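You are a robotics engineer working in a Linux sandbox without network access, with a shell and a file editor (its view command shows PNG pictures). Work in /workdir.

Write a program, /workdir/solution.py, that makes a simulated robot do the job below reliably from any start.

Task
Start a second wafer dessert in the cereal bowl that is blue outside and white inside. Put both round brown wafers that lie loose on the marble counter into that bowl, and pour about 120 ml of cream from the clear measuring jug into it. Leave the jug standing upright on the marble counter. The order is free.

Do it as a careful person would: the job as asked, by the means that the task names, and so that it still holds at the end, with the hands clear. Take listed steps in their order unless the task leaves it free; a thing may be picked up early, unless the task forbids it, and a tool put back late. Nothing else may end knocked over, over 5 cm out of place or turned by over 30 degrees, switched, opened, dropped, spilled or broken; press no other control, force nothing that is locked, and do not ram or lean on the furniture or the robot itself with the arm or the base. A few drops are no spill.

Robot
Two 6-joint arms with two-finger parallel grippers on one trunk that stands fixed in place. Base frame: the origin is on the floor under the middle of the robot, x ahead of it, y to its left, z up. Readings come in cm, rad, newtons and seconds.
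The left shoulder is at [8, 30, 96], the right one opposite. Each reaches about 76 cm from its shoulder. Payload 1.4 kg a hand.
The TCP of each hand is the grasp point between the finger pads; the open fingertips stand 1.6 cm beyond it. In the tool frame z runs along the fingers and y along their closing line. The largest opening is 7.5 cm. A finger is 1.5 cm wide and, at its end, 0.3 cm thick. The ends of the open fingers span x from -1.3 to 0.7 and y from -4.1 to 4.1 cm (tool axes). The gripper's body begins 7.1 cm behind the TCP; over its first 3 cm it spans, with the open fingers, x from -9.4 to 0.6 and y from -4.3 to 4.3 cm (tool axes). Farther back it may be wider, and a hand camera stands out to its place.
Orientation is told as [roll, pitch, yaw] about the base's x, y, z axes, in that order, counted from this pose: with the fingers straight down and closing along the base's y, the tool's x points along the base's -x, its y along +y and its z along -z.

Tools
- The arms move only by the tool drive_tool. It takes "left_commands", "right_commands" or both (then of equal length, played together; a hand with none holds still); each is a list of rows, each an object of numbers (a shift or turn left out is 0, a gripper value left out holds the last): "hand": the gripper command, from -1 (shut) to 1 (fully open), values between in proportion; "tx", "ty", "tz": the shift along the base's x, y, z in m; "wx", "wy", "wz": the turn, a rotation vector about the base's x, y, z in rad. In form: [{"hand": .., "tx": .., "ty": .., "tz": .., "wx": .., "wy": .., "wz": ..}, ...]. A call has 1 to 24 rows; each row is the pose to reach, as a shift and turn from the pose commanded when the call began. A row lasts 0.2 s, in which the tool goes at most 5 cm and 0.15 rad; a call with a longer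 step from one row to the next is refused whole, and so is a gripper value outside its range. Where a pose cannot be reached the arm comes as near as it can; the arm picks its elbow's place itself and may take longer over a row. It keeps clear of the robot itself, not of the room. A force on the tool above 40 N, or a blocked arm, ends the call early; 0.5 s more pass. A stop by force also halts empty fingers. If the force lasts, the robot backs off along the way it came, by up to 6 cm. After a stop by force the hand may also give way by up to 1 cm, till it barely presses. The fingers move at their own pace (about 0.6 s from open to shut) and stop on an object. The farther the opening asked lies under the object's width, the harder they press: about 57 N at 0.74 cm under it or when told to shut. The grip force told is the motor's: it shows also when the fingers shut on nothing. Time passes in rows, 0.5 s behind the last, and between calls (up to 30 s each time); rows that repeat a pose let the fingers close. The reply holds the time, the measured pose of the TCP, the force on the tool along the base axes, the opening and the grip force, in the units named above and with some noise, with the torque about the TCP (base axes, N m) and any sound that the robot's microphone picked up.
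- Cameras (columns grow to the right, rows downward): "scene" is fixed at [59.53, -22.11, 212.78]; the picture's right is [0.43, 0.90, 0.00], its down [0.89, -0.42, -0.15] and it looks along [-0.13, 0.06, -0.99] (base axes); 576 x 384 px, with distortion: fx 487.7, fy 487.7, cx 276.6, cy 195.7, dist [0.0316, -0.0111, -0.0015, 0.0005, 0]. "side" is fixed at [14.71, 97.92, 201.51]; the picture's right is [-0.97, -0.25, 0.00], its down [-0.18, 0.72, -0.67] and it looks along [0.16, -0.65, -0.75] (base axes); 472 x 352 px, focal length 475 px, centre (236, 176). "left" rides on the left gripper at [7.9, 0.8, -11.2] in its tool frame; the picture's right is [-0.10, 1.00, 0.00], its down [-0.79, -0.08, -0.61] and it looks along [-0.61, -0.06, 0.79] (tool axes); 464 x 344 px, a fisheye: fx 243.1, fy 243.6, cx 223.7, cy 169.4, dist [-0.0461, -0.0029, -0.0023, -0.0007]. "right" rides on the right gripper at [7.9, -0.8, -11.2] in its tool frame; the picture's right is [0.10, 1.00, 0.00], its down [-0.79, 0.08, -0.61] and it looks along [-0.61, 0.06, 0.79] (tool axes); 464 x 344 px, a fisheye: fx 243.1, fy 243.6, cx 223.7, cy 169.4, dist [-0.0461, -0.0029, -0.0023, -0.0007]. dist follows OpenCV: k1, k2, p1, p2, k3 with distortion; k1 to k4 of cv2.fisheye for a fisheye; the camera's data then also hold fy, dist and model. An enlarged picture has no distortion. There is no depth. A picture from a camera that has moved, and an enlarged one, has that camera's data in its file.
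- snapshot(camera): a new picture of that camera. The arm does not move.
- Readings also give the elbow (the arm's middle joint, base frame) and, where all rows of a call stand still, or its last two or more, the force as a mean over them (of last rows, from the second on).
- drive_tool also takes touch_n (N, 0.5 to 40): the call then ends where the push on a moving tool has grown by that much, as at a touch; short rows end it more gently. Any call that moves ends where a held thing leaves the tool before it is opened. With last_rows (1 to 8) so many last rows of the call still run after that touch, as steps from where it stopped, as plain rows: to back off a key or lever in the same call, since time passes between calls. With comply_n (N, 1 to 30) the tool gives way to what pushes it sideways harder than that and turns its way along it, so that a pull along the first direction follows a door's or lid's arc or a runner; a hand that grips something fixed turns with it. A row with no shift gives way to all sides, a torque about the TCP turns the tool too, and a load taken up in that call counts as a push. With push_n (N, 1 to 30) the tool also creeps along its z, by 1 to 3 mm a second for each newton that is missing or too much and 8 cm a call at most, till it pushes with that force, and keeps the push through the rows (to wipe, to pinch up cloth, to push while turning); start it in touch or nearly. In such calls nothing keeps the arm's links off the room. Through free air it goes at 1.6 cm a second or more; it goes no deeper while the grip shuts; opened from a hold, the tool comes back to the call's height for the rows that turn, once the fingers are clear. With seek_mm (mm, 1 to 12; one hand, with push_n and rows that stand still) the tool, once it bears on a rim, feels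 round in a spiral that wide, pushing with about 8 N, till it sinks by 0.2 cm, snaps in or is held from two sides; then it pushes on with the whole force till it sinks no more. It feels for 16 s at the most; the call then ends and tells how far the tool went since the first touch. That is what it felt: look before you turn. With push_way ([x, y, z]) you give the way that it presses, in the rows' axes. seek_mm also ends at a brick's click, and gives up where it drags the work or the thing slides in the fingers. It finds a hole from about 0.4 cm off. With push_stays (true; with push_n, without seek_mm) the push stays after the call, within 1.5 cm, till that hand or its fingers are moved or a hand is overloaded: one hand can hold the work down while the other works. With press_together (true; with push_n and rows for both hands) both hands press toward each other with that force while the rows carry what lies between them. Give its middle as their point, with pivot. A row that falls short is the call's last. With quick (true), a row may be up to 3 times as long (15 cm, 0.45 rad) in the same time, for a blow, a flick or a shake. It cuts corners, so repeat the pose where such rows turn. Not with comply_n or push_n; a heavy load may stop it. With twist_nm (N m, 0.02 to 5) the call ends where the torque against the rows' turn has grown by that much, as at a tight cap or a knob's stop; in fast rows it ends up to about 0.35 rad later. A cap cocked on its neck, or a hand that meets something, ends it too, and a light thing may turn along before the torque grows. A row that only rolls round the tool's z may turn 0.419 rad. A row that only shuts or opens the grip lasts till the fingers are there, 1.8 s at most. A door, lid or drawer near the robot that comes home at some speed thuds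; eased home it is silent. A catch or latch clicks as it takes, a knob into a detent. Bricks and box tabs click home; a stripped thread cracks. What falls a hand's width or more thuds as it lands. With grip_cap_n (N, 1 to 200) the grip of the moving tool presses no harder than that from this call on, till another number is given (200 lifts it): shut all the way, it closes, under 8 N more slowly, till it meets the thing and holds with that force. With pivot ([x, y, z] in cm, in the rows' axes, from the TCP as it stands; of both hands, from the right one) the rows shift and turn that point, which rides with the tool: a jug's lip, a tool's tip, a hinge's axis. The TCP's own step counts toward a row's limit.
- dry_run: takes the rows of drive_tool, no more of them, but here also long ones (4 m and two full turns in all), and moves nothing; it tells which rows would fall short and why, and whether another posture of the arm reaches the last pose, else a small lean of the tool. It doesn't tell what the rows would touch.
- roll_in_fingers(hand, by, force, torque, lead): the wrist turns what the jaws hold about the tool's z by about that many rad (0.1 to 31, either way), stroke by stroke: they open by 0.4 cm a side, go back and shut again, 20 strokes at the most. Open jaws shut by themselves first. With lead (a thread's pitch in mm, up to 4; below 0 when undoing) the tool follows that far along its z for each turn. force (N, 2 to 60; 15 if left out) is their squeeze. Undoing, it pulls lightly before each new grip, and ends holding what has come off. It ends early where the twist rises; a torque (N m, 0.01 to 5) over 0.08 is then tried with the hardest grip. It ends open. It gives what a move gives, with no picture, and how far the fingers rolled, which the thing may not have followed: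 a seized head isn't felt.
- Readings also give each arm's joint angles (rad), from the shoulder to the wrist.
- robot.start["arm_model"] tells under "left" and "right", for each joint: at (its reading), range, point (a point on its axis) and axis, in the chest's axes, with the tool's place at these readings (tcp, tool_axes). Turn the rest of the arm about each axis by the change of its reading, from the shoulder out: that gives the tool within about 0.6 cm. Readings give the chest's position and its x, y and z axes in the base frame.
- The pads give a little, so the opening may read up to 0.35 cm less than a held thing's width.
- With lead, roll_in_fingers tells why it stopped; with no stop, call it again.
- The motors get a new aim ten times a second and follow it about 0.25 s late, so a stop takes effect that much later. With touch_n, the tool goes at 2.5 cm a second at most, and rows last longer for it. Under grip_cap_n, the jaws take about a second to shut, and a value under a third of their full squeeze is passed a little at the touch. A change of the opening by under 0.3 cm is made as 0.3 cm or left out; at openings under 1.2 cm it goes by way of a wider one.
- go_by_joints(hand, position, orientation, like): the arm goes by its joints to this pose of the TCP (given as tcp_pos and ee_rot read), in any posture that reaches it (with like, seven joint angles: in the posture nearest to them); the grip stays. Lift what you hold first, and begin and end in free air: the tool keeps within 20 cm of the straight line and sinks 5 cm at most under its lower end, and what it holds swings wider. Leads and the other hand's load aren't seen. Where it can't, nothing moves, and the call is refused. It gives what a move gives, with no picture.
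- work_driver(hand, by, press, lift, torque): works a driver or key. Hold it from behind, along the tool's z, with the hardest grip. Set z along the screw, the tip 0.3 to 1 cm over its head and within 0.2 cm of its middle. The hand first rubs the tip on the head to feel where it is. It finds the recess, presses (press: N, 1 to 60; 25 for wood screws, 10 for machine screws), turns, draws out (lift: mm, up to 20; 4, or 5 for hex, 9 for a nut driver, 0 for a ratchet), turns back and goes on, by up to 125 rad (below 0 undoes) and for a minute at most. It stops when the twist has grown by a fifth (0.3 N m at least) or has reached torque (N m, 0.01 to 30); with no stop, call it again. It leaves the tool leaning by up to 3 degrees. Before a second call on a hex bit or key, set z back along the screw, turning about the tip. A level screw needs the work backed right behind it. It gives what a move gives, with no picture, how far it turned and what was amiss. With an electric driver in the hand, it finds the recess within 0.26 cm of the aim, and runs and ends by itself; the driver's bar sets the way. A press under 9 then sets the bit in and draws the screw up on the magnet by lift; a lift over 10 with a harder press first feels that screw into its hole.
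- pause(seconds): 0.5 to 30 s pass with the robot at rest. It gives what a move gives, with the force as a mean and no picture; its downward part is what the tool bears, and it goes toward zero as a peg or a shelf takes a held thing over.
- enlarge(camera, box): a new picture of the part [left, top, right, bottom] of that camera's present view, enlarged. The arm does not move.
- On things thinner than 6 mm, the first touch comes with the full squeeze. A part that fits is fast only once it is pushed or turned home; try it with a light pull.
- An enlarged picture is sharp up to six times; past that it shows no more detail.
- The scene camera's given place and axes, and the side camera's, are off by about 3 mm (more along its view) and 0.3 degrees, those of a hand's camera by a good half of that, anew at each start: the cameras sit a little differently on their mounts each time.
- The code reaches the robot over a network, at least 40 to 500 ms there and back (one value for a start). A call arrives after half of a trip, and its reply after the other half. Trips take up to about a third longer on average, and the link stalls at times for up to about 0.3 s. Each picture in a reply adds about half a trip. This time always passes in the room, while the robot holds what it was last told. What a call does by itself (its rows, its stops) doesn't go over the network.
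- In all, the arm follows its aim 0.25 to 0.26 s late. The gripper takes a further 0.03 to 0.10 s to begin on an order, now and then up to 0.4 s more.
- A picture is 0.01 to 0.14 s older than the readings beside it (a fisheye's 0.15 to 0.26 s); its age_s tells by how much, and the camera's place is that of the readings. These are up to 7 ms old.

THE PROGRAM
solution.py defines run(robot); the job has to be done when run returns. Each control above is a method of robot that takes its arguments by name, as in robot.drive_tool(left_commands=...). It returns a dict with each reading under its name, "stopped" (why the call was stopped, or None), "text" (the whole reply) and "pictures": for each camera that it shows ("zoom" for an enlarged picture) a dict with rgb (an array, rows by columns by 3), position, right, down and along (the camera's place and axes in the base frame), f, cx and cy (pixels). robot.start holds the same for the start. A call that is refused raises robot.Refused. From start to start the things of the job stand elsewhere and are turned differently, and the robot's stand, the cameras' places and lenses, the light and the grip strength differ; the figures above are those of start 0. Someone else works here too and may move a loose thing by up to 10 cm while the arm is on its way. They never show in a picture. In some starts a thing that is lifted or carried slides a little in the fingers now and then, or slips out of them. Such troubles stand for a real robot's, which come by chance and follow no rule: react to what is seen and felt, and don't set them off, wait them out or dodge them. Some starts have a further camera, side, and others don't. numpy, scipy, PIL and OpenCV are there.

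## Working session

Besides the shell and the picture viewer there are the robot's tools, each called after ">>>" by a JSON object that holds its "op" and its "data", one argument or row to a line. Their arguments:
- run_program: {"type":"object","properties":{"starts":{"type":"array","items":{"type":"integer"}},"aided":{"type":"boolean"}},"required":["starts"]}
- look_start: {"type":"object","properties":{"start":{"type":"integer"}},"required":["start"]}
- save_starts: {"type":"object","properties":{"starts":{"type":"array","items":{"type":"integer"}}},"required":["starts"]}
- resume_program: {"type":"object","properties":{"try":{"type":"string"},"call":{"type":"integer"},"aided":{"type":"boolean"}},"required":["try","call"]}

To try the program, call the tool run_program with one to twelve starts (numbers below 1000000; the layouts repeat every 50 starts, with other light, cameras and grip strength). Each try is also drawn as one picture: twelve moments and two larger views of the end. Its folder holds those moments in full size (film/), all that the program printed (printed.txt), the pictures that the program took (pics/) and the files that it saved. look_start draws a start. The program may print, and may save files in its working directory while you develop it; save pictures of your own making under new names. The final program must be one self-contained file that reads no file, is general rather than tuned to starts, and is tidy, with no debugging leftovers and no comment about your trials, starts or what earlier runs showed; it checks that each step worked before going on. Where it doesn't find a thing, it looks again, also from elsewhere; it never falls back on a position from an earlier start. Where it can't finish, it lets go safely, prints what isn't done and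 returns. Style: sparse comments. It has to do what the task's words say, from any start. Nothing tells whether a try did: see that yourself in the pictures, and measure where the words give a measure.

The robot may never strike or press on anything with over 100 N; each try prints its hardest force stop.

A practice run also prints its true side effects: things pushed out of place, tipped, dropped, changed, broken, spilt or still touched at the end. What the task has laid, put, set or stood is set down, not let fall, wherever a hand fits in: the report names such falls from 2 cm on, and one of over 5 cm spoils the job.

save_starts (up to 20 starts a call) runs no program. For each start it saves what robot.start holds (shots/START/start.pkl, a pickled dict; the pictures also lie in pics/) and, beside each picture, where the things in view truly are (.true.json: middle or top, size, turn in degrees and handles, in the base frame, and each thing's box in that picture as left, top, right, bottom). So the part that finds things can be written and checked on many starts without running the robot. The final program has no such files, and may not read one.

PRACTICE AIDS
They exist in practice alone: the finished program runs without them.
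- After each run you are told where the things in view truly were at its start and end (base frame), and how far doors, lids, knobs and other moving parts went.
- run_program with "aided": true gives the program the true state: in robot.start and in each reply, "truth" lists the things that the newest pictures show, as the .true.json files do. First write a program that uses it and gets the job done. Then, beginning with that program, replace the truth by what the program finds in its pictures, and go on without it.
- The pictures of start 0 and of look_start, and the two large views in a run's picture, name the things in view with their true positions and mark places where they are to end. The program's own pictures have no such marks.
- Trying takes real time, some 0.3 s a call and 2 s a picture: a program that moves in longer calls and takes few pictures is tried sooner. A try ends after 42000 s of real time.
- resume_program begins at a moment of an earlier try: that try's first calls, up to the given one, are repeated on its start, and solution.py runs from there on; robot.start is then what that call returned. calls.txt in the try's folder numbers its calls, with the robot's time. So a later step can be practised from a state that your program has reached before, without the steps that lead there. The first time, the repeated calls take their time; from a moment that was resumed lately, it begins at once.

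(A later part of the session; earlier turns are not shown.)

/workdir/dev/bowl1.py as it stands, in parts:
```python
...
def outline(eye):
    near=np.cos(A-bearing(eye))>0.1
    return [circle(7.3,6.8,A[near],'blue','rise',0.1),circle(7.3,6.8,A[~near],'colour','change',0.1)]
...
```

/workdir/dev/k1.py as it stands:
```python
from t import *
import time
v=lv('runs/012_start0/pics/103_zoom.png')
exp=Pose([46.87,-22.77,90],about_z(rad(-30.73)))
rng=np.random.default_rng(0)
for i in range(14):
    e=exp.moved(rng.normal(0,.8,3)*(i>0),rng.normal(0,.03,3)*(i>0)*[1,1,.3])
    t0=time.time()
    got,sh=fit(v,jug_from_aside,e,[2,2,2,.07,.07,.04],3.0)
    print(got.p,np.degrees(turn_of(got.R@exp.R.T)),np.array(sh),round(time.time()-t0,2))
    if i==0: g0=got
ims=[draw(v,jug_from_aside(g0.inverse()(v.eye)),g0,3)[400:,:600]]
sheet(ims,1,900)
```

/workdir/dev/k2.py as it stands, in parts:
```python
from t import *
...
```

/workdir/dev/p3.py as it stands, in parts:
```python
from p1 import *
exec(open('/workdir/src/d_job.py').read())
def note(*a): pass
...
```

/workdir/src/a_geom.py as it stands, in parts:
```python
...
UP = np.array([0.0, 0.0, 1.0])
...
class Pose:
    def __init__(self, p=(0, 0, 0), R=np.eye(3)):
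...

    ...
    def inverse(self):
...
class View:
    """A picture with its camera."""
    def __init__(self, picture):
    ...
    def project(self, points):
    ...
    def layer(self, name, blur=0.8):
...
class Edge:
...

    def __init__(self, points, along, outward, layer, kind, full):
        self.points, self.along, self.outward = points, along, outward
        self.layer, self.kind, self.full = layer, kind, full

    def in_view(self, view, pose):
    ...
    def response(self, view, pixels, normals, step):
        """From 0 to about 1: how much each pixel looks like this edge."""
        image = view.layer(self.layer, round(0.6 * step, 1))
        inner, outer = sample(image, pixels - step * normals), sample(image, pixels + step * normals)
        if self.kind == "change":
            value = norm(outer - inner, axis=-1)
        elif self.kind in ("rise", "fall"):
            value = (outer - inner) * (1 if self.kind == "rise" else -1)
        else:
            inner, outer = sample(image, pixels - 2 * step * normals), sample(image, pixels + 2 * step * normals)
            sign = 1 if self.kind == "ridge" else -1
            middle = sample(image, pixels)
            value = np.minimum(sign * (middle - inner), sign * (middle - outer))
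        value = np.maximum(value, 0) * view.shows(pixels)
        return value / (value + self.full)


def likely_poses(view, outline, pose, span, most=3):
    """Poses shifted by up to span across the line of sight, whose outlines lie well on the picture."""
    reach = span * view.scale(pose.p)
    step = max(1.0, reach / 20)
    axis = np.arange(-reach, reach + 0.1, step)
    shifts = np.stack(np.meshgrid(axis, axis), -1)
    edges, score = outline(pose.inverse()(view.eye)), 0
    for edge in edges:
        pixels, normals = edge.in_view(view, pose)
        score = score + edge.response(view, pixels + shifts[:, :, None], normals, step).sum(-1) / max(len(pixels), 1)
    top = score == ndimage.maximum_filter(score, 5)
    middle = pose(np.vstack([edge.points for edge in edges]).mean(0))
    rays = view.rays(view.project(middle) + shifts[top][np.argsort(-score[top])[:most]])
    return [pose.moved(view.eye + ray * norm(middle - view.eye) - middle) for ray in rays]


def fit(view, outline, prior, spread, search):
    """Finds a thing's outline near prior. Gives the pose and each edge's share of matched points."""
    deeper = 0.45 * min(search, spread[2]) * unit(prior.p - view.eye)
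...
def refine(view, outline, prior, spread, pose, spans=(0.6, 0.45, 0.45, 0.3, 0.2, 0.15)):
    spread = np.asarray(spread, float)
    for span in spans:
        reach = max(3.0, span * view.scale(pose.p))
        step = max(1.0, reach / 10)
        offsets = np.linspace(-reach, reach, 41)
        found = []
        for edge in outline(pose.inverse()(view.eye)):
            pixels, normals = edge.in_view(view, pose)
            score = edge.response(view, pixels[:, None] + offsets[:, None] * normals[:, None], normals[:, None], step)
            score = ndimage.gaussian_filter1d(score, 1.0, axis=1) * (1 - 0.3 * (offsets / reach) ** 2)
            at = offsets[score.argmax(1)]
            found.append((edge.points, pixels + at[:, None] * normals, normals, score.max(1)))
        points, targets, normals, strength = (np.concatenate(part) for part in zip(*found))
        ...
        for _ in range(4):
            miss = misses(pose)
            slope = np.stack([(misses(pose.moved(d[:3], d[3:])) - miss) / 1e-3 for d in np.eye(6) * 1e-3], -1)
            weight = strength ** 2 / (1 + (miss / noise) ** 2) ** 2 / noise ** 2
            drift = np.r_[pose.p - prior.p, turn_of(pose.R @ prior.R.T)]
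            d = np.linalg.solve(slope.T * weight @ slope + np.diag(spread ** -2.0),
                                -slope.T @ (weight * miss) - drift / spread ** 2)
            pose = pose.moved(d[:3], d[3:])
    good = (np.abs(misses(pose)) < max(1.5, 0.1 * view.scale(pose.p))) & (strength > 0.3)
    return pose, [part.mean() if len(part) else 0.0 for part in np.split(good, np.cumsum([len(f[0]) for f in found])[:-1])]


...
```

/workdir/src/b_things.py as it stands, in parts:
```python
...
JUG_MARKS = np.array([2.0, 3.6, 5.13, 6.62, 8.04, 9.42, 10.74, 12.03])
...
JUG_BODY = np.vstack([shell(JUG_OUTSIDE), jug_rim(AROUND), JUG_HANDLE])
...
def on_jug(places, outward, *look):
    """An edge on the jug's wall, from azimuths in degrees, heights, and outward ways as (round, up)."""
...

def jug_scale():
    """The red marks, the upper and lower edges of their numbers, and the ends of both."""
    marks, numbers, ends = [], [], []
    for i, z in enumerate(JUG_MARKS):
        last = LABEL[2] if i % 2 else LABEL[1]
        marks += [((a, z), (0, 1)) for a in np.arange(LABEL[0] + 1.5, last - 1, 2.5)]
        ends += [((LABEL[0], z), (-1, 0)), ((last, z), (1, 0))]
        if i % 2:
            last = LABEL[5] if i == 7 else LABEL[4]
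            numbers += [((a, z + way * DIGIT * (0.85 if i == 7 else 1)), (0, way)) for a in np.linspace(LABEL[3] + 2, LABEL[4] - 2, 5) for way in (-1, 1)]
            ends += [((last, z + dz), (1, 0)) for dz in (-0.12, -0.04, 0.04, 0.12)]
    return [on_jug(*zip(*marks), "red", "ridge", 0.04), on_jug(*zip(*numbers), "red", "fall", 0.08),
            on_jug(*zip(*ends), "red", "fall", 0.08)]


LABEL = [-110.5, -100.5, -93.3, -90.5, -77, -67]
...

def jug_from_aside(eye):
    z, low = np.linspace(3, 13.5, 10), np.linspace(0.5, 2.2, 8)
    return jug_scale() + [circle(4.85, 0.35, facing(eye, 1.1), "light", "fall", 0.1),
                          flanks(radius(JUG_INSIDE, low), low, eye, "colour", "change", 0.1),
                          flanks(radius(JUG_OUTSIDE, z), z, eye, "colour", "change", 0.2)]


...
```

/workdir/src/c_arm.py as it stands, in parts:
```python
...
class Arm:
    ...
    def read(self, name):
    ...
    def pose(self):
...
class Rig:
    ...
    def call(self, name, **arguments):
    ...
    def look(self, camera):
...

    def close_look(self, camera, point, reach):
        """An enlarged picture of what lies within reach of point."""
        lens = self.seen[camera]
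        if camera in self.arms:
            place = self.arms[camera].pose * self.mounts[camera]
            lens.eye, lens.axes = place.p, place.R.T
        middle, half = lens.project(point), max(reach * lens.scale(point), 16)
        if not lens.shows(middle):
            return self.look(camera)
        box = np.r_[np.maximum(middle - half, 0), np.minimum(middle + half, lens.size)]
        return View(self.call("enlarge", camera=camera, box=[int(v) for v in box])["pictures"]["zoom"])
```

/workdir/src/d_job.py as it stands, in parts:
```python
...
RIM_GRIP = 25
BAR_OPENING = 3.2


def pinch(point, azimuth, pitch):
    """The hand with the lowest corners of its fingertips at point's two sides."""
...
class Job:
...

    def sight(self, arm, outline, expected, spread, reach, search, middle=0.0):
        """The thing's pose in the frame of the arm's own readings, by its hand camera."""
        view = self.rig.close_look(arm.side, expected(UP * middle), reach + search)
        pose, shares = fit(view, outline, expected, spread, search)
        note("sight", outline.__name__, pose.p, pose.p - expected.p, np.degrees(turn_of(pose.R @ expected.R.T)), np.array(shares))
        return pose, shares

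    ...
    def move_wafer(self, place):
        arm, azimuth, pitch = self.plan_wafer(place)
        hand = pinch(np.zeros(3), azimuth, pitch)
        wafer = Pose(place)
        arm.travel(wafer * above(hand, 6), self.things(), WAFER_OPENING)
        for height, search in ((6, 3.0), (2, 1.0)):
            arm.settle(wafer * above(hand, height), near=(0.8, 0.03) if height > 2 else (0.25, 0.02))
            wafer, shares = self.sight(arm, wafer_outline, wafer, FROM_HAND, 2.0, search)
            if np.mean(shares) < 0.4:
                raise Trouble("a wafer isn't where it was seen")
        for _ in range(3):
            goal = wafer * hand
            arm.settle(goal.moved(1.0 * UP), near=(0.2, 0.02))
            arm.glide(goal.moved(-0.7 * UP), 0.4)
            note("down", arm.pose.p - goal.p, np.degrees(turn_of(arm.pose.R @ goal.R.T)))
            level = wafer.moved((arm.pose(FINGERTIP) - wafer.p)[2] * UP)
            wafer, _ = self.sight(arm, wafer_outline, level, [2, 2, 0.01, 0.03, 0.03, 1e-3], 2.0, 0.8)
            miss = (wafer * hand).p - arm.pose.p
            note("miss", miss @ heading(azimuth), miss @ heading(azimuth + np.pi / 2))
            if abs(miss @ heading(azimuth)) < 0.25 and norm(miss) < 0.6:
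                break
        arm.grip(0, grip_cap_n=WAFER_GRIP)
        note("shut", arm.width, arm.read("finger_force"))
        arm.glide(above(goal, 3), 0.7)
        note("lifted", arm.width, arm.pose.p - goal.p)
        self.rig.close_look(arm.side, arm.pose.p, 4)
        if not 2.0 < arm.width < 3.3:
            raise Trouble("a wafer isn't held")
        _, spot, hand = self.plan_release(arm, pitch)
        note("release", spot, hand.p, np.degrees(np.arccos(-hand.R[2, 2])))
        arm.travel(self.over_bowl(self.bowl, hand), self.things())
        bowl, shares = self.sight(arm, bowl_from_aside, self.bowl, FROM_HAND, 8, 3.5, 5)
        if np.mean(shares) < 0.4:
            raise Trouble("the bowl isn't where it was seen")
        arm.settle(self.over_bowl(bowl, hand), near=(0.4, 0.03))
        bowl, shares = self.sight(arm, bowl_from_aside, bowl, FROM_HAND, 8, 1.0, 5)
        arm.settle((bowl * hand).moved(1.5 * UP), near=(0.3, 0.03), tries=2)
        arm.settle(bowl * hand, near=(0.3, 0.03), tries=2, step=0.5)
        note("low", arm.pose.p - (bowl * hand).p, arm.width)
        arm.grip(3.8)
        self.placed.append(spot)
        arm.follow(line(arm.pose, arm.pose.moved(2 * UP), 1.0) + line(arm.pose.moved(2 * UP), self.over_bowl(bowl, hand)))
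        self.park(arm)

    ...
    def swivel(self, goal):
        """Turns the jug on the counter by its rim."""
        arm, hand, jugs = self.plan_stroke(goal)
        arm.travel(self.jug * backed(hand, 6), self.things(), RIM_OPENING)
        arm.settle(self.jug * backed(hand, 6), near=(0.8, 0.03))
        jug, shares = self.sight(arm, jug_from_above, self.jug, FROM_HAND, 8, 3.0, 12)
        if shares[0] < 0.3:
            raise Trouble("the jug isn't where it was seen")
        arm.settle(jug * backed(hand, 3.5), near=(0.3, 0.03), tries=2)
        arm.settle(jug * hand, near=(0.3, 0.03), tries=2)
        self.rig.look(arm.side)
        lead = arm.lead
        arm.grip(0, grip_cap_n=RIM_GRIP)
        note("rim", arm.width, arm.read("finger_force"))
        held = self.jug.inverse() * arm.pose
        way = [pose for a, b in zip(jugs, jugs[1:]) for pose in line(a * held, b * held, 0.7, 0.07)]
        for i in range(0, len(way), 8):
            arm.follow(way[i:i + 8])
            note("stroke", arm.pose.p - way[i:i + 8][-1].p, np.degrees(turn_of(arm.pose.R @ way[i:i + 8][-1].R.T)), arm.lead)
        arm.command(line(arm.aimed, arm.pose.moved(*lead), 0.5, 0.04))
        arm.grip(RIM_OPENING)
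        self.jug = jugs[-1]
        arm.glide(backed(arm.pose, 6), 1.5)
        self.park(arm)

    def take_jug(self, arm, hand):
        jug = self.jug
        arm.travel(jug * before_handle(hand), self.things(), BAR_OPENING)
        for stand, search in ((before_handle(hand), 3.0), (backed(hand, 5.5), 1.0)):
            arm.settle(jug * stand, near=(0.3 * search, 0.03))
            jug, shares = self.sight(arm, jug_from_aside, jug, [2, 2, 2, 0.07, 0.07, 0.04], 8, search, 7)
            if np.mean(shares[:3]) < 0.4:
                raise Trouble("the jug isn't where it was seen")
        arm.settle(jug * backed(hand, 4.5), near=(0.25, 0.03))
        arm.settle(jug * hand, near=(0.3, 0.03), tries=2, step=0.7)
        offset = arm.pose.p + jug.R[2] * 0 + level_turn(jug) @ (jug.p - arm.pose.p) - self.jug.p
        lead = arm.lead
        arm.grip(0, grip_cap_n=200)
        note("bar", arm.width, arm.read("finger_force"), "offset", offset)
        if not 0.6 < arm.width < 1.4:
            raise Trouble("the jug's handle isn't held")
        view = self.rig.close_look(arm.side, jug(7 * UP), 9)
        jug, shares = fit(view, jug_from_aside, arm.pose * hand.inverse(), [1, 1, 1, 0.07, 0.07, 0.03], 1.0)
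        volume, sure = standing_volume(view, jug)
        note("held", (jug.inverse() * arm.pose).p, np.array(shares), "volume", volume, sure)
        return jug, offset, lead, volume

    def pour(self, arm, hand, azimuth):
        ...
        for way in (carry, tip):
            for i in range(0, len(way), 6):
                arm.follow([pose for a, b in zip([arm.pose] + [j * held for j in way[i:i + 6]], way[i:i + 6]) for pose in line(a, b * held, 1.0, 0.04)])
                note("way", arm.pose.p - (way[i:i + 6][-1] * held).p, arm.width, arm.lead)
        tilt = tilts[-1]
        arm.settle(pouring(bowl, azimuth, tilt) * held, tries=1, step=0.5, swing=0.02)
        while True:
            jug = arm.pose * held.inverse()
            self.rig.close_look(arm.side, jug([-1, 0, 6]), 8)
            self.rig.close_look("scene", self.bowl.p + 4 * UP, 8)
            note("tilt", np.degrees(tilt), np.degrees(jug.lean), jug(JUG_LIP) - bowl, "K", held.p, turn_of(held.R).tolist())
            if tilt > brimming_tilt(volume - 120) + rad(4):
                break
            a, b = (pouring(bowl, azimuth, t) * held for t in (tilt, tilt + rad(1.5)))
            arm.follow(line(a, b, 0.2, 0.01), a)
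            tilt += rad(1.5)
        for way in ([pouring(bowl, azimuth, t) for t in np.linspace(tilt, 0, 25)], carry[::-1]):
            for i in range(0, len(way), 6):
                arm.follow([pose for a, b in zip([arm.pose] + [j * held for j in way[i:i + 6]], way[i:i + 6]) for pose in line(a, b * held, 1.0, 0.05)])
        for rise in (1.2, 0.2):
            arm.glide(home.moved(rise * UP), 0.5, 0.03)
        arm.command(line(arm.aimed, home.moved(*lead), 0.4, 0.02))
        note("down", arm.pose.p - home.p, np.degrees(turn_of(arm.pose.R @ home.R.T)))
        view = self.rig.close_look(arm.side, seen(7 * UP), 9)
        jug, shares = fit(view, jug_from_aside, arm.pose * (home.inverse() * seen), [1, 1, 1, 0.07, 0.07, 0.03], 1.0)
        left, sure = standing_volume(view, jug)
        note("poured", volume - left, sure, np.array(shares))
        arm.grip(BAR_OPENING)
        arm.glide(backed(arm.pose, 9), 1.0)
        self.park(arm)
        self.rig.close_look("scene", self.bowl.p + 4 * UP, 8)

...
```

View /workdir/dev/m1.png

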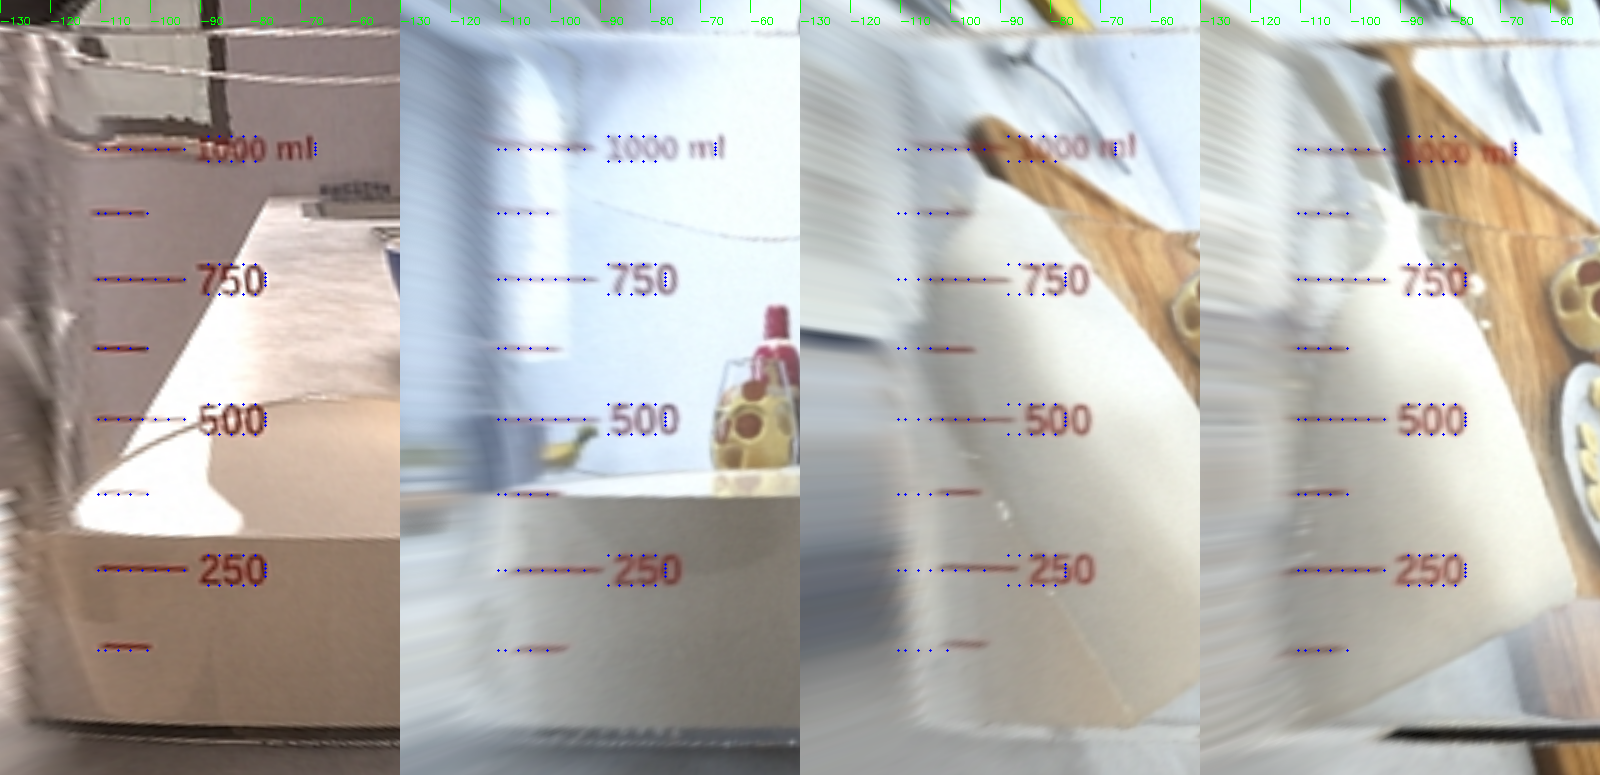

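```bash
cd /workdir; python3 - <<'E'
s=open('src/a_geom.py').read()
s=s.replace('''    def __init__(self, points, along, outward, layer, kind, full):
        self.points, self.along, self.outward = points, along, outward
        self.layer, self.kind, self.full = layer, kind, full
''','''    def __init__(self, points, along, outward, layer, kind, full, width=0.0):
        self.points, self.along, self.outward = points, along, outward
        self.layer, self.kind, self.full, self.width = layer, kind, full, width
''')
s=s.replace('''    reach = span * view.scale(pose.p)
    step = max(1.0, reach / 20)
    axis = np.arange(-reach, reach + 0.1, step)
    shifts = np.stack(np.meshgrid(axis, axis), -1)
    edges, score = outline(pose.inverse()(view.eye)), 0
    for edge in edges:
        pixels, normals = edge.in_view(view, pose)
        score = score + edge.response(view, pixels + shifts[:, :, None], normals, step).sum(-1) / max(len(pixels), 1)
    top = score == ndimage.maximum_filter(score, 5)
    middle = pose(np.vstack([edge.points for edge in edges]).mean(0))
''','''    edges, score = outline(pose.inverse()(view.eye)), 0
    middle = pose(np.vstack([edge.points for edge in edges]).mean(0))
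    scale = view.scale(middle)
    step = max(1.0, span * scale / 20)
    axis = np.arange(-span * scale, span * scale + 0.1, step)
    shifts = np.stack(np.meshgrid(axis, axis), -1)
    for edge in edges:
        pixels, normals = edge.in_view(view, pose)
        response = edge.response(view, pixels + shifts[:, :, None], normals, max(step, edge.width * scale))
        score = score + response.sum(-1) / max(len(pixels), 1)
    top = score == ndimage.maximum_filter(score, 5)
''')
s=s.replace('''    spread = np.asarray(spread, float)
    for span in spans:
        reach = max(3.0, span * view.scale(pose.p))
        step = max(1.0, reach / 10)
''','''    spread = np.asarray(spread, float)
    scale = view.scale(pose(np.vstack([edge.points for edge in outline(pose.inverse()(view.eye))]).mean(0)))
    for span in spans:
        reach = max(3.0, span * scale)
''')
s=s.replace('''            pixels, normals = edge.in_view(view, pose)
            score = edge.response(view, pixels[:, None]''','''            pixels, normals = edge.in_view(view, pose)
            step = max(1.0, reach / 10, edge.width * scale)
            score = edge.response(view, pixels[:, None]''')
s=s.replace("max(1.5, 0.1 * view.scale(pose.p))","max(1.5, 0.1 * scale)")
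s=s.replace("image = view.layer(self.layer, round(0.6 * step, 1))","image = view.layer(self.layer, round(3 * step) / 5)")
open('src/a_geom.py','w').write(s)

s=open('src/b_things.py').read()
a=s.index('def jug_scale'); b=s.index('def jug_from_aside')
new='''def jug_scale():
    """The red marks, their numbers, and the ends of both."""
    marks, numbers, ends = [], [], []
    for i, z in enumerate(JUG_MARKS):
        marks += [((a, z), (0, 1)) for a in np.arange(-109, -94 if i % 2 else -101, 2.5)]
        if i % 2:
            numbers += [((a, z), (0, 1)) for a in np.linspace(-88.5, -79, 5)]
            ends += [((-67 if i == 7 else -77, z + dz), (1, 0)) for dz in np.linspace(-0.12, 0.12, 5)]
        else:
            ends += [((-100.7, z), (1, 0))] * 2
    return [on_jug(*zip(*marks), "red", "ridge", 0.04, 0.05), on_jug(*zip(*numbers), "red", "ridge", 0.04, 0.28),
            on_jug(*zip(*ends), "red", "fall", 0.04, 0.2)]


'''
s=s[:a]+new+s[b:]
open('src/b_things.py','w').write(s)

s=open('src/c_arm.py').read()
a=s.index('    def close_look')
s=s[:a]+'''    def close_look(self, camera, points, margin):
        """An enlarged picture of these points and of what lies within margin of them."""
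        lens = self.seen[camera]
        if camera in self.arms:
            place = self.arms[camera].pose * self.mounts[camera]
            lens.eye, lens.axes = place.p, place.R.T
        d = (np.atleast_2d(points) - lens.eye) @ lens.axes.T
        depth = np.maximum(d[:, 2:], 1.0)
        (x0, y0), (x1, y1) = np.clip([((d[:, :2] - margin) / depth).min(0), ((d[:, :2] + margin) / depth).max(0)], -2, 2)
        corners = lens.project(lens.eye + np.array([[[x, y, 1] for x in (x0, x1)] for y in (y0, y1)]) @ lens.axes)
        low = np.maximum([corners[:, 0, 0].max(), corners[0, :, 1].max()], 0)
        high = np.minimum([corners[:, 1, 0].min(), corners[1, :, 1].min()], lens.size)
        if (high - low).min() < 16:
            return self.look(camera)
        return View(self.call("enlarge", camera=camera, box=[int(round(v)) for v in (*low, *high)])["pictures"]["zoom"])
'''
open('src/c_arm.py','w').write(s)

s=open('src/d_job.py').read()
s=s.replace('''    def sight(self, arm, outline, expected, spread, reach, search, middle=0.0):
        """The thing's pose in the frame of the arm's own readings, by its hand camera."""
        view = self.rig.close_look(arm.side, expected(UP * middle), reach + search)
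''','''    def sight(self, arm, outline, expected, spread, search):
        """The thing's pose in the frame of the arm's own readings, by its hand camera."""
        points = np.vstack([edge.points for edge in outline(expected.inverse()((arm.pose * self.rig.mounts[arm.side]).p))])
        view = self.rig.close_look(arm.side, expected(points), search + 0.5)
''')
s=s.replace("FROM_HAND, 2.0, search)","FROM_HAND, search)").replace("1e-3], 2.0, 0.8)","1e-3], 0.8)")
s=s.replace("FROM_HAND, 8, 3.5, 5)","FROM_HAND, 3.5)").replace("FROM_HAND, 8, 1.0, 5)","FROM_HAND, 1.0)").replace("FROM_HAND, 8, 3.0, 12)","FROM_HAND, 3.0)")
s=s.replace("0.04], 8, search, 7)","0.04], search)")
s=s.replace('''        view = self.rig.close_look(arm.side, jug(7 * UP), 9)
''','''        self.rig.look(arm.side)
        view = self.rig.close_look(arm.side, jug(JUG_LOWER), 1)
''')
s=s.replace('''        view = self.rig.close_look(arm.side, seen(7 * UP), 9)
''','''        self.rig.look(arm.side)
        view = self.rig.close_look(arm.side, seen(JUG_LOWER), 1)
''')
s=s.replace('''            self.rig.close_look(arm.side, jug([-1, 0, 6]), 8)
''','''            self.rig.close_look(arm.side, jug(JUG_LOWER), 1)
''')
s=s.replace("BAR_OPENING = 3.2\n","BAR_OPENING = 3.2\nJUG_LOWER = JUG_BODY[JUG_BODY[:, 2] < 11]\nJUG_LOWER = JUG_LOWER[JUG_LOWER[:, 0] < 6]\n")
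open('src/d_job.py','w').write(s)
E
python3 dev/k1.py | head -5; python3 dev/k2.py; dev/build.sh
```

```text
[ 46.31 -23.33  89.22] [-3.49 -0.48 -0.23] [1.   1.   0.93 0.97 1.   0.75] 0.25
[ 46.32 -23.33  89.21] [-3.66 -0.53 -0.25] [1.   1.   0.93 0.97 1.   0.8 ] 0.21
[ 46.31 -23.33  89.21] [-3.62 -0.52 -0.27] [1.   1.   0.93 0.97 1.   0.85] 0.23
[ 46.3  -23.33  89.24] [-3.38 -0.53 -0.14] [1.   1.   0.93 0.97 1.   0.75] 0.2
[ 46.31 -23.33  89.21] [-3.63 -0.52 -0.25] [1.   1.   0.93 0.97 1.   0.8 ] 0.2
[ 46.31 -23.33  89.22] [-3.49 -0.48 -0.23] [1.   1.   0.93 0.97 1.   0.75]
[ 9.14 -0.6   7.89] [-3.12 -2.7   3.82] [0.82 1.   1.   0.93 0.94 0.75]
[ 9.2  -0.67  8.7 ] [-4.27 -1.92  3.19] [0.97 1.   1.   0.47 0.62 0.45]
[ 9.2  -0.62  8.58] [-4.48 -2.7   2.9 ] [1.   1.   0.93 0.77 1.   0.5 ]
1071 solution.py
```

View /workdir/dev/m1.png

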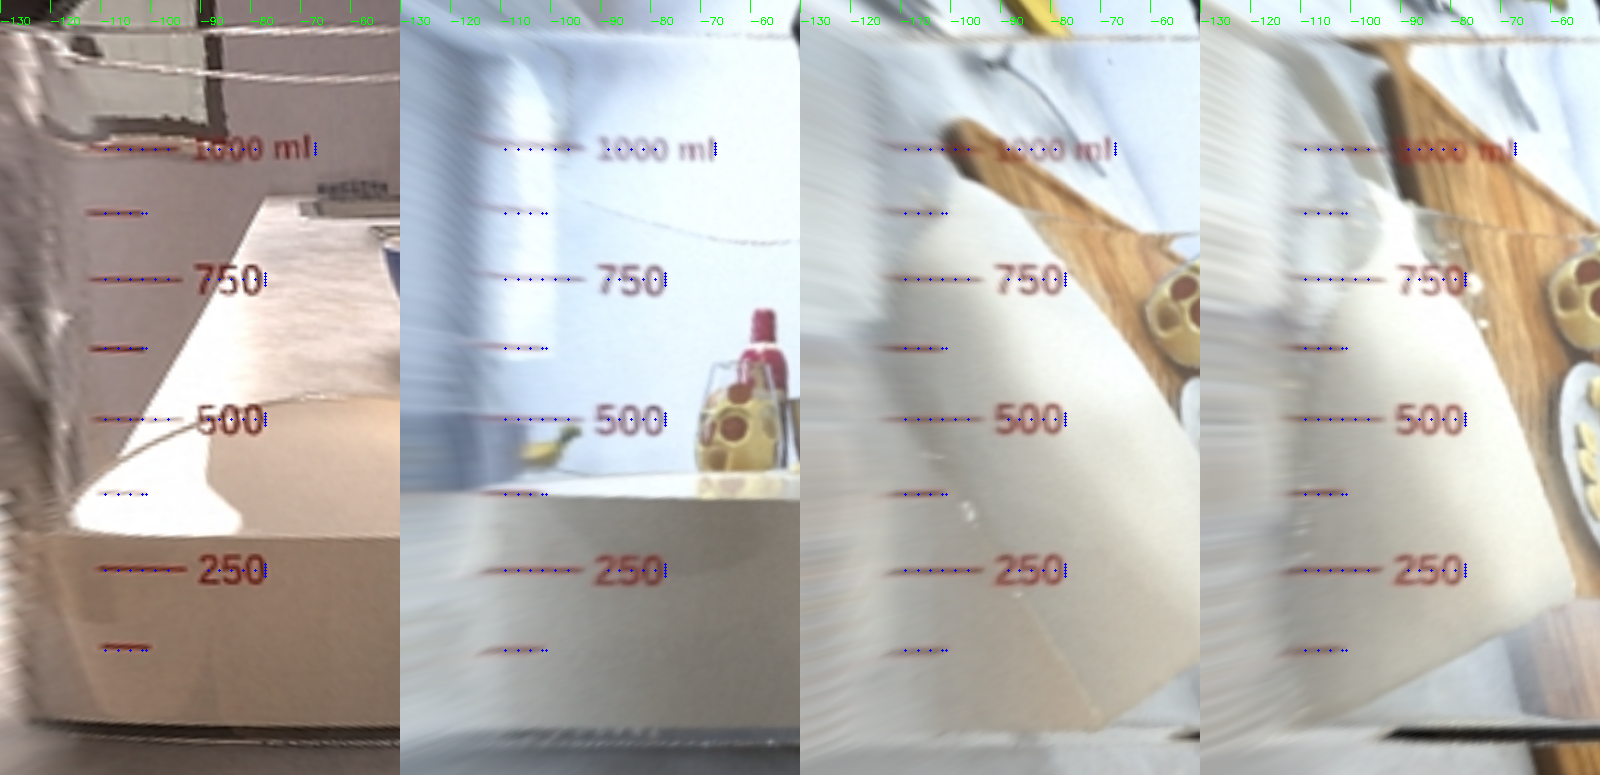

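>>> {"op": "run_program", "data": {
  "starts": [0,6],
  "aided": true
}}

```text
start 0: the program ran to its end; ended at 210 s after 158 calls; force stops 0; side effects: none; picture: runs/013_start0/film.png
truly, at the start (base frame, cm): vanilla wafer middle [53.3, 18.3, 90.4], turned 111.0 degrees; cereal bowl middle [58.0, 2.9, 93.4], turned 103.0 degrees; vanilla wafer middle [45.1, -2.1, 90.4], turned -155.0 degrees; measuring jug middle [47.5, -22.9, 97.2], turned 6.0 degrees; counter front top [51.0, -5.0, 90.0], turned -90.0 degrees; right dish cupboard door middle [42.4, -31.9, 51.1], turned to 0.0 degrees (shut 0.0, open 108.0); top utensil unit drawer middle [62.3, 53.0, 78.0], slid to 0.0 (shut 0.0, open 47.5); kitchen scale tare button middle [59.8, 59.9, 91.9], slid to -0.0 (shut 0.0, open 0.2)
truly, at the end (base frame, cm): vanilla wafer middle [56.1, 6.5, 93.2], turned 95.0 degrees; cereal bowl middle [58.0, 2.9, 93.4], turned 103.0 degrees; vanilla wafer middle [61.8, 4.1, 93.2], turned -142.0 degrees; measuring jug middle [48.3, -21.5, 97.2], turned -28.0 degrees; counter front top [51.0, -5.0, 90.0], turned -90.0 degrees; kitchen scale tare button middle [59.8, 59.9, 91.9], slid to -0.0 (shut 0.0, open 0.2)
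truly, parts that move: right dish cupboard door turns from 0 (shut) to 108 (open) degrees: 0 at the start, 0 to 0 on the way, 0 at the end; top utensil unit drawer slides from 0 (shut) to 475 (open) mm: 0 at the start, 0 to 0 on the way, 0 at the end; kitchen scale tare button slides from 0 (shut) to 2 (open) mm: -0 at the start, -0 to -0 on the way, -0 at the end; left dish cupboard door turns from 0 (shut) to 108 (open) degrees: 0 at the start, 0 to 0 on the way, 0 at the end; stand mixer beater turns from 0 (shut) to 180 (open) degrees: 0 at the start, 0 to 0 on the way, 0 at the end
illa wafer [59.70 5.00 92.00] yaw -173.00 tilt 0
#128 t169       TRUE vanilla wafer [56.20 4.30 92.10] yaw 69.00 tilt 2
#128 t169 tilt 60.41 59.80 [ 0.79 -2.72 10.58] K [9.28 0.4  8.52] [-1.57 1.56 0.89]
#129 t171       TRUE vanilla wafer [56.00 5.30 92.30] yaw 84.00 tilt 1
#129 t171       TRUE vanilla wafer [60.10 5.20 92.30] yaw -168.00 tilt 1
#129 t171       TRUE measuring jug [61.40 -10.90 103.30] yaw -86.00 tilt 66
#131 t171 tilt 61.91 60.86 [ 0.9  -2.69 10.68] K [9.28 0.4  8.52] [-1.57 1.56 0.89]
#132 t172       TRUE vanilla wafer [55.90 5.70 92.60] yaw 83.00 tilt 1
#132 t172       TRUE vanilla wafer [60.50 5.20 92.60] yaw -166.00 tilt 0
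#132 t172       TRUE measuring jug [61.60 -10.90 103.60] yaw -87.00 tilt 68
#134 t172 tilt 63.41 62.31 [ 1.06 -2.74 10.74] K [9.28 0.4  8.52] [-1.57 1.56 0.89]
#135 t174       TRUE vanilla wafer [55.90 6.00 92.80] yaw 84.00 tilt 1
#135 t174       TRUE measuring jug [61.80 -10.70 104.30] yaw -89.00 tilt 69
#136 t174       TRUE vanilla wafer [60.70 5.50 92.80] yaw -170.00 tilt 1
#137 t174 tilt 64.91 63.62 [ 1.36 -2.63 11.12] K [9.28 0.4  8.52] [-1.57 1.56 0.89]
#138 t176       TRUE vanilla wafer [61.20 5.10 93.00] yaw -161.00 tilt 0
#138 t176       TRUE measuring jug [61.80 -10.60 104.40] yaw -90.00 tilt 71
#139 t176       TRUE vanilla wafer [55.90 6.30 93.10] yaw 86.00 tilt 0
#140 t176 tilt 66.41 65.04 [ 1.31 -2.66 10.96] K [9.28 0.4  8.52] [-1.57 1.56 0.89]
#141 t178       TRUE vanilla wafer [61.80 4.10 93.20] yaw -142.00 tilt 0
#141 t178       TRUE measuring jug [60.70 -11.40 101.80] yaw -87.00 tilt 58
#142 t180       TRUE measuring jug [59.70 -11.90 100.30] yaw -84.00 tilt 42
#143 t182       TRUE measuring jug [59.10 -13.10 99.20] yaw -85.00 tilt 25
#144 t184       TRUE measuring jug [59.60 -14.90 98.00] yaw -88.00 tilt 8
#145 t186       TRUE measuring jug [60.00 -14.90 98.50] yaw -88.00 tilt 5
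#146 t188       TRUE measuring jug [57.90 -17.30 98.70] yaw -72.00 tilt 3
#147 t192       TRUE measuring jug [54.50 -19.80 100.10] yaw -52.00 tilt 5
#148 t195       TRUE measuring jug [49.50 -21.40 99.50] yaw -32.00 tilt 5
#149 t196       TRUE measuring jug [48.30 -21.50 99.40] yaw -28.00 tilt 4
#150 t197       TRUE measuring jug [48.20 -21.50 98.10] yaw -28.00 tilt 3
#151 t198       TRUE measuring jug [48.20 -21.50 97.60] yaw -28.00 tilt 3
#152 t200       TRUE measuring jug [48.20 -21.40 97.40] yaw -28.00 tilt 1
#152 t200 down [0.05 0.25 0.2 ] [ 0.47  0.04 -0.01]
#154 t200 poured 165.93 0.43 [0.03 0.3  0.14 0.5  0.62 0.55]

start 6: the program ran to its end; ended at 251 s after 165 calls; force stops 0; side effects: none; picture: runs/013_start6/film.png
truly, at the start (base frame, cm): vanilla wafer middle [55.4, 25.6, 90.4], turned -29.0 degrees; cereal bowl middle [69.3, 9.8, 93.4], turned 87.0 degrees; vanilla wafer middle [50.7, 4.8, 90.4], turned -114.0 degrees; measuring jug middle [59.6, -9.8, 97.2], turned 77.0 degrees; counter front top [61.0, 5.0, 90.0], turned -90.0 degrees; right dish cupboard door middle [52.4, -21.9, 51.1], turned to 0.0 degrees (shut 0.0, open 108.0); left dish cupboard door middle [52.4, 17.9, 51.1], turned to 0.0 degrees (shut 0.0, open 108.0)
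truly, at the end (base frame, cm): vanilla wafer middle [73.2, 9.7, 92.8], turned -177.0 degrees; cereal bowl middle [69.1, 9.9, 93.4], turned 88.0 degrees; vanilla wafer middle [67.4, 11.4, 93.0], turned -59.0 degrees; measuring jug middle [55.8, -12.8, 97.2], turned -159.0 degrees; counter front top [61.0, 5.0, 90.0], turned -90.0 degrees
truly, parts that move: right dish cupboard door turns from 0 (shut) to 108 (open) degrees: 0 at the start, 0 to 0 on the way, 0 at the end; left dish cupboard door turns from 0 (shut) to 108 (open) degrees: 0 at the start, 0 to 0 on the way, 0 at the end; top utensil unit drawer slides from 0 (shut) to 475 (open) mm: 0 at the start, 0 to 0 on the way, 0 at the end; stand mixer beater turns from 0 (shut) to 180 (open) degrees: 0 at the start, 0 to 0 on the way, 0 at the end
0 8.30 91.80] yaw 177.00 tilt 156
#139 t209 tilt 58.91 59.20 [-1.11 -2.76 11.39] K [9.22 0.35 7.86] [-1.41 1.52 0.98]
#140 t211       TRUE vanilla wafer [72.00 8.70 91.90] yaw 179.00 tilt 177
#140 t211       TRUE measuring jug [63.00 -2.20 105.30] yaw -122.00 tilt 62
#141 t211       TRUE vanilla wafer [72.30 8.90 92.20] yaw -178.00 tilt 137
#141 t211       TRUE vanilla wafer [70.20 9.60 91.20] yaw -71.00 tilt 0
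#142 t211       TRUE vanilla wafer [71.00 9.30 91.90] yaw -174.00 tilt 157
#142 t211       TRUE vanilla wafer [69.40 9.80 92.20] yaw -70.00 tilt 33
#142 t211 tilt 60.41 60.43 [-0.96 -2.78 11.53] K [9.22 0.35 7.86] [-1.41 1.52 0.98]
#143 t213       TRUE vanilla wafer [72.40 9.40 92.20] yaw -179.00 tilt 178
#143 t213       TRUE vanilla wafer [67.30 10.50 92.40] yaw -60.00 tilt 1
#143 t213       TRUE measuring jug [63.00 -2.50 105.80] yaw -125.00 tilt 64
#144 t213       TRUE vanilla wafer [72.30 9.70 92.30] yaw -179.00 tilt 179
#145 t213       TRUE vanilla wafer [67.50 10.50 92.50] yaw -60.00 tilt 3
#145 t213 tilt 61.91 62.16 [-0.82 -2.97 11.77] K [9.22 0.35 7.86] [-1.41 1.52 0.98]
#146 t215       TRUE vanilla wafer [72.60 10.00 92.50] yaw -179.00 tilt 179
#146 t215       TRUE vanilla wafer [67.50 10.80 92.70] yaw -59.00 tilt 1
#146 t215       TRUE measuring jug [63.10 -2.50 106.20] yaw -126.00 tilt 65
#148 t215       TRUE vanilla wafer [73.00 9.90 92.60] yaw -179.00 tilt 179
#148 t215 tilt 63.41 63.58 [-0.63 -3.04 11.83] K [9.22 0.35 7.86] [-1.41 1.52 0.98]
#149 t218       TRUE vanilla wafer [67.40 11.40 93.00] yaw -59.00 tilt 0
#149 t218       TRUE measuring jug [62.50 -2.20 101.90] yaw -119.00 tilt 53
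#150 t220       TRUE measuring jug [61.90 -2.80 100.90] yaw -119.00 tilt 36
#151 t222       TRUE measuring jug [61.20 -4.40 102.10] yaw -120.00 tilt 20
#152 t224       TRUE measuring jug [60.30 -5.40 99.80] yaw -120.00 tilt 6
#153 t225       TRUE measuring jug [60.60 -5.80 97.90] yaw -120.00 tilt 5
#154 t228       TRUE measuring jug [58.70 -8.70 97.70] yaw -136.00 tilt 6
#155 t231       TRUE measuring jug [56.30 -10.80 98.10] yaw -155.00 tilt 6
#156 t233       TRUE measuring jug [55.50 -12.30 99.80] yaw -166.00 tilt 4
#157 t235       TRUE measuring jug [55.50 -12.20 98.40] yaw -166.00 tilt 4
#158 t237       TRUE measuring jug [55.90 -12.50 97.50] yaw -166.00 tilt 3
#159 t239 down [ 0.14 -0.38  0.93] [-0.98 -1.05 -0.23]
#161 t239 poured 56.46 0.21 [0.62 0.75 0.75 0.83 0.81 0.65]
#162 t243       TRUE measuring jug [55.80 -12.80 97.20] yaw -159.00 tilt 0
```

```bash
cd /workdir; grep -v "TRUE vanilla" runs/013_start0/printed.txt | cut -c1-200 | sed -n '/pour plans/,$p' | head -90
```

```text
#62 t92 pour plans [[6.21 left 60.00 175.63 0.00] [6.26 left 65.00 -144.37 0.00] [5.34 left 70.00 -134.37 0.00] [7.30 right 90.00 -34.37 0.00] [7.20 right 85.00 -34.37 0.00] [6.10 right 85.00 -44.37 0
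#62 t92 strokes [[4.70 left [ 2.9   5.02 13.22] 60.00 -7.70] [10.90 right [ 1.5  -5.6  13.22] 51.00 -34.37] [-1.74 left [ 4.1   4.1  13.22] 60.00 20.18] [0.90 right [ 4.1   4.1  13.22] 60.00 107.45]]
#64 t98 sight jug_from_above [ 46.31 -23.8   90.27] [-0.38 -0.8   0.27] [-1.97 -0.81  0.  ] [0.88]
#69 t106       TRUE measuring jug [47.20 -23.00 97.30] yaw 11.00 tilt 1
#69 t106 rim 0.61 49.8
#70 t108       TRUE measuring jug [46.90 -23.50 97.40] yaw -14.00 tilt 2
#70 t108 stroke [-0.07  0.13  0.37] [ 0.2  -0.19  1.15] [[ 0.11 -0.51  0.13] [-0.03 -0.   -0.02]]
#71 t110       TRUE measuring jug [47.20 -23.60 97.40] yaw -29.00 tilt 1
#71 t110 stroke [0.14 0.18 0.31] [ 0.45 -1.31 -0.  ] [[-0.02 -0.69 -0.18] [-0.04  0.02 -0.02]]
#77 t117 locate fit_jug [ 46.57 -22.99  90.  ] -28.93 0.96
#77 t117 wafers []
#77 t117 pour plans [[6.49 left 60.00 -158.93 0.00] [6.47 left 65.00 -148.93 0.00] [5.55 left 70.00 -138.93 0.00] [9.07 right 90.00 -28.93 0.00] [8.86 right 85.00 -28.93 0.00] [7.08 right 85.00 -28.93
#79 t123 sight jug_from_aside [ 46.15 -23.68  89.23] [-0.42 -0.69 -0.77] [-3.66 -1.17 -0.71] [1.   1.   1.   0.97 0.81 0.9 ]
#82 t126 sight jug_from_aside [ 46.09 -23.48  89.54] [-0.06  0.2   0.3 ] [ 0.1  -0.02  0.03] [1.   1.   1.   0.93 0.   0.85]
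#84 t129       TRUE measuring jug [47.80 -23.30 97.20] yaw -19.00 tilt 0
#86 t132       TRUE measuring jug [47.70 -22.60 97.30] yaw -21.00 tilt 1
#86 t132 bar 0.99 57.2 offset [-0.66  0.04 -0.05]
#88 t132 held [9.28 0.4  8.52] [0.   0.5  0.07 0.6  0.62 0.55] volume 314.85 0.58
#89 t133 lift [-0.15 -0.03  0.15] [-0.27  0.72 -0.08] 0.97 [[0.11 0.26 0.11] [-0.02  0.    0.01]]
#90 t134       TRUE measuring jug [47.50 -22.40 97.50] yaw -24.00 tilt 3
#90 t134 lift [-0.29 -0.1   0.5 ] [-1.64  1.44  0.09] 0.95 [[0.4  0.36 1.61] [ 0.01 -0.02  0.01]]
#91 t136       TRUE measuring jug [48.40 -22.40 98.40] yaw -25.00 tilt 5
#91 t136 lift [ 0.39 -0.4   1.82] [-2.27 -0.35  0.13] 0.94 [[0.01 0.76 2.29] [ 0.05 -0.02  0.01]]
#92 t137       TRUE measuring jug [48.60 -21.80 98.50] yaw -29.00 tilt 4
#92 t137 lift [ 0.44 -0.28  2.04] [-1.01  0.29 -0.69] 0.95 [[-0.43  1.04  2.75] [ 0.07 -0.02  0.02]]
#93 t138       TRUE measuring jug [48.20 -21.60 98.70] yaw -28.00 tilt 4
#93 t138 lift [ 0.02 -0.02  2.11] [-0.24  0.41 -0.3 ] 0.94 [[-0.45  1.06  3.14] [ 0.07 -0.03  0.03]]
#93 t138 onset 56.41 62.32
#94 t140       TRUE measuring jug [51.80 -20.40 98.90] yaw -44.00 tilt 2
#94 t140 way [-0.52  0.19 -0.2 ] 0.94 [[0.07 0.87 3.34] [ 0.04 -0.06  0.02]]
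#95 t144       TRUE measuring jug [55.70 -18.60 97.70] yaw -64.00 tilt 5
#95 t144 way [-0.75 -0.03 -0.8 ] 0.94 [[0.83 0.9  4.14] [ 0.04 -0.1   0.01]]
#96 t146       TRUE measuring jug [59.10 -15.60 97.90] yaw -84.00 tilt 6
#96 t146 way [-0.23  0.15 -0.2 ] 0.94 [[1.06 0.76 4.34] [ 0.05 -0.12 -0.  ]]
#97 t148       TRUE measuring jug [59.50 -15.30 97.90] yaw -87.00 tilt 7
#97 t148 way [-0.26 -0.03 -0.19] 0.94 [[1.32 0.78 4.53] [ 0.06 -0.13 -0.  ]]
#98 t150       TRUE measuring jug [59.60 -14.30 99.40] yaw -87.00 tilt 15
#98 t150 way [-0.2   0.05  0.18] 0.94 [[1.52 0.74 4.35] [ 0.05 -0.13 -0.01]]
#99 t152       TRUE measuring jug [60.30 -12.80 100.10] yaw -86.00 tilt 27
#99 t152 way [0.36 0.24 0.08] 0.94 [[1.16 0.5  4.27] [ 0.05 -0.13 -0.01]]
#100 t153       TRUE measuring jug [60.20 -11.50 101.20] yaw -85.00 tilt 40
#100 t153 way [0.23 0.19 0.19] 0.94 [[0.92 0.31 4.08] [ 0.06 -0.13 -0.02]]
#101 t155       TRUE measuring jug [60.80 -11.50 101.40] yaw -85.00 tilt 52
#101 t155 way [0.43 0.2  0.19] 0.94 [[0.49 0.11 3.89] [ 0.05 -0.12 -0.02]]
#102 t156       TRUE measuring jug [60.50 -11.70 101.50] yaw -84.00 tilt 54
#102 t156 way [0.18 0.   0.16] 0.94 [[0.31 0.1  3.73] [ 0.05 -0.11 -0.02]]
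#104 t156 tilt 48.41 48.08 [ 0.21 -2.95 11.49] K [9.28 0.4  8.52] [-1.57 1.56 0.89]
#107 t158 tilt 49.91 49.35 [ 0.08 -2.98 11.3 ] K [9.28 0.4  8.52] [-1.57 1.56 0.89]
#108 t159       TRUE measuring jug [60.50 -11.50 101.70] yaw -84.00 tilt 56
#110 t159 tilt 51.41 50.68 [ 0.18 -2.82 11.19] K [9.28 0.4  8.52] [-1.57 1.56 0.89]
#111 t161       TRUE measuring jug [60.70 -11.40 101.90] yaw -84.00 tilt 58
#113 t161 tilt 52.91 52.16 [ 0.34 -2.74 11.09] K [9.28 0.4  8.52] [-1.57 1.56 0.89]
#114 t163       TRUE measuring jug [60.80 -11.50 102.20] yaw -84.00 tilt 59
#116 t163 tilt 54.41 53.81 [ 0.35 -2.89 11.06] K [9.28 0.4  8.52] [-1.57 1.56 0.89]
#117 t164       TRUE measuring jug [60.90 -11.30 102.20] yaw -84.00 tilt 61
#119 t164 tilt 55.91 55.44 [ 0.35 -2.83 10.79] K [9.28 0.4  8.52] [-1.57 1.56 0.89]
#122 t166 tilt 57.41 56.84 [ 0.61 -2.76 10.62] K [9.28 0.4  8.52] [-1.57 1.56 0.89]
#123 t168       TRUE measuring jug [61.20 -11.20 102.80] yaw -85.00 tilt 64
#125 t168 tilt 58.91 58.25 [ 0.71 -2.81 10.75] K [9.28 0.4  8.52] [-1.57 1.56 0.89]
#128 t169 tilt 60.41 59.80 [ 0.79 -2.72 10.58] K [9.28 0.4  8.52] [-1.57 1.56 0.89]
#129 t171       TRUE measuring jug [61.40 -10.90 103.30] yaw -86.00 tilt 66
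#131 t171 tilt 61.91 60.86 [ 0.9  -2.69 10.68] K [9.28 0.4  8.52] [-1.57 1.56 0.89]
#132 t172       TRUE measuring jug [61.60 -10.90 103.60] yaw -87.00 tilt 68
#134 t172 tilt 63.41 62.31 [ 1.06 -2.74 10.74] K [9.28 0.4  8.52] [-1.57 1.56 0.89]
#135 t174       TRUE measuring jug [61.80 -10.70 104.30] yaw -89.00 tilt 69
#137 t174 tilt 64.91 63.62 [ 1.36 -2.63 11.12] K [9.28 0.4  8.52] [-1.57 1.56 0.89]
#138 t176       TRUE measuring jug [61.80 -10.60 104.40] yaw -90.00 tilt 71
#140 t176 tilt 66.41 65.04 [ 1.31 -2.66 10.96] K [9.28 0.4  8.52] [-1.57 1.56 0.89]
#141 t178       TRUE measuring jug [60.70 -11.40 101.80] yaw -87.00 tilt 58
#142 t180       TRUE measuring jug [59.70 -11.90 100.30] yaw -84.00 tilt 42
#143 t182       TRUE measuring jug [59.10 -13.10 99.20] yaw -85.00 tilt 25
#144 t184       TRUE measuring jug [59.60 -14.90 98.00] yaw -88.00 tilt 8
#145 t186       TRUE measuring jug [60.00 -14.90 98.50] yaw -88.00 tilt 5
#146 t188       TRUE measuring jug [57.90 -17.30 98.70] yaw -72.00 tilt 3
#147 t192       TRUE measuring jug [54.50 -19.80 100.10] yaw -52.00 tilt 5
#148 t195       TRUE measuring jug [49.50 -21.40 99.50] yaw -32.00 tilt 5
#149 t196       TRUE measuring jug [48.30 -21.50 99.40] yaw -28.00 tilt 4
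#150 t197       TRUE measuring jug [48.20 -21.50 98.10] yaw -28.00 tilt 3
#151 t198       TRUE measuring jug [48.20 -21.50 97.60] yaw -28.00 tilt 3
#152 t200       TRUE measuring jug [48.20 -21.40 97.40] yaw -28.00 tilt 1
#152 t200 down [0.05 0.25 0.2 ] [ 0.47  0.04 -0.01]
#154 t200 poured 165.93 0.43 [0.03 0.3  0.14 0.5  0.62 0.55]
```

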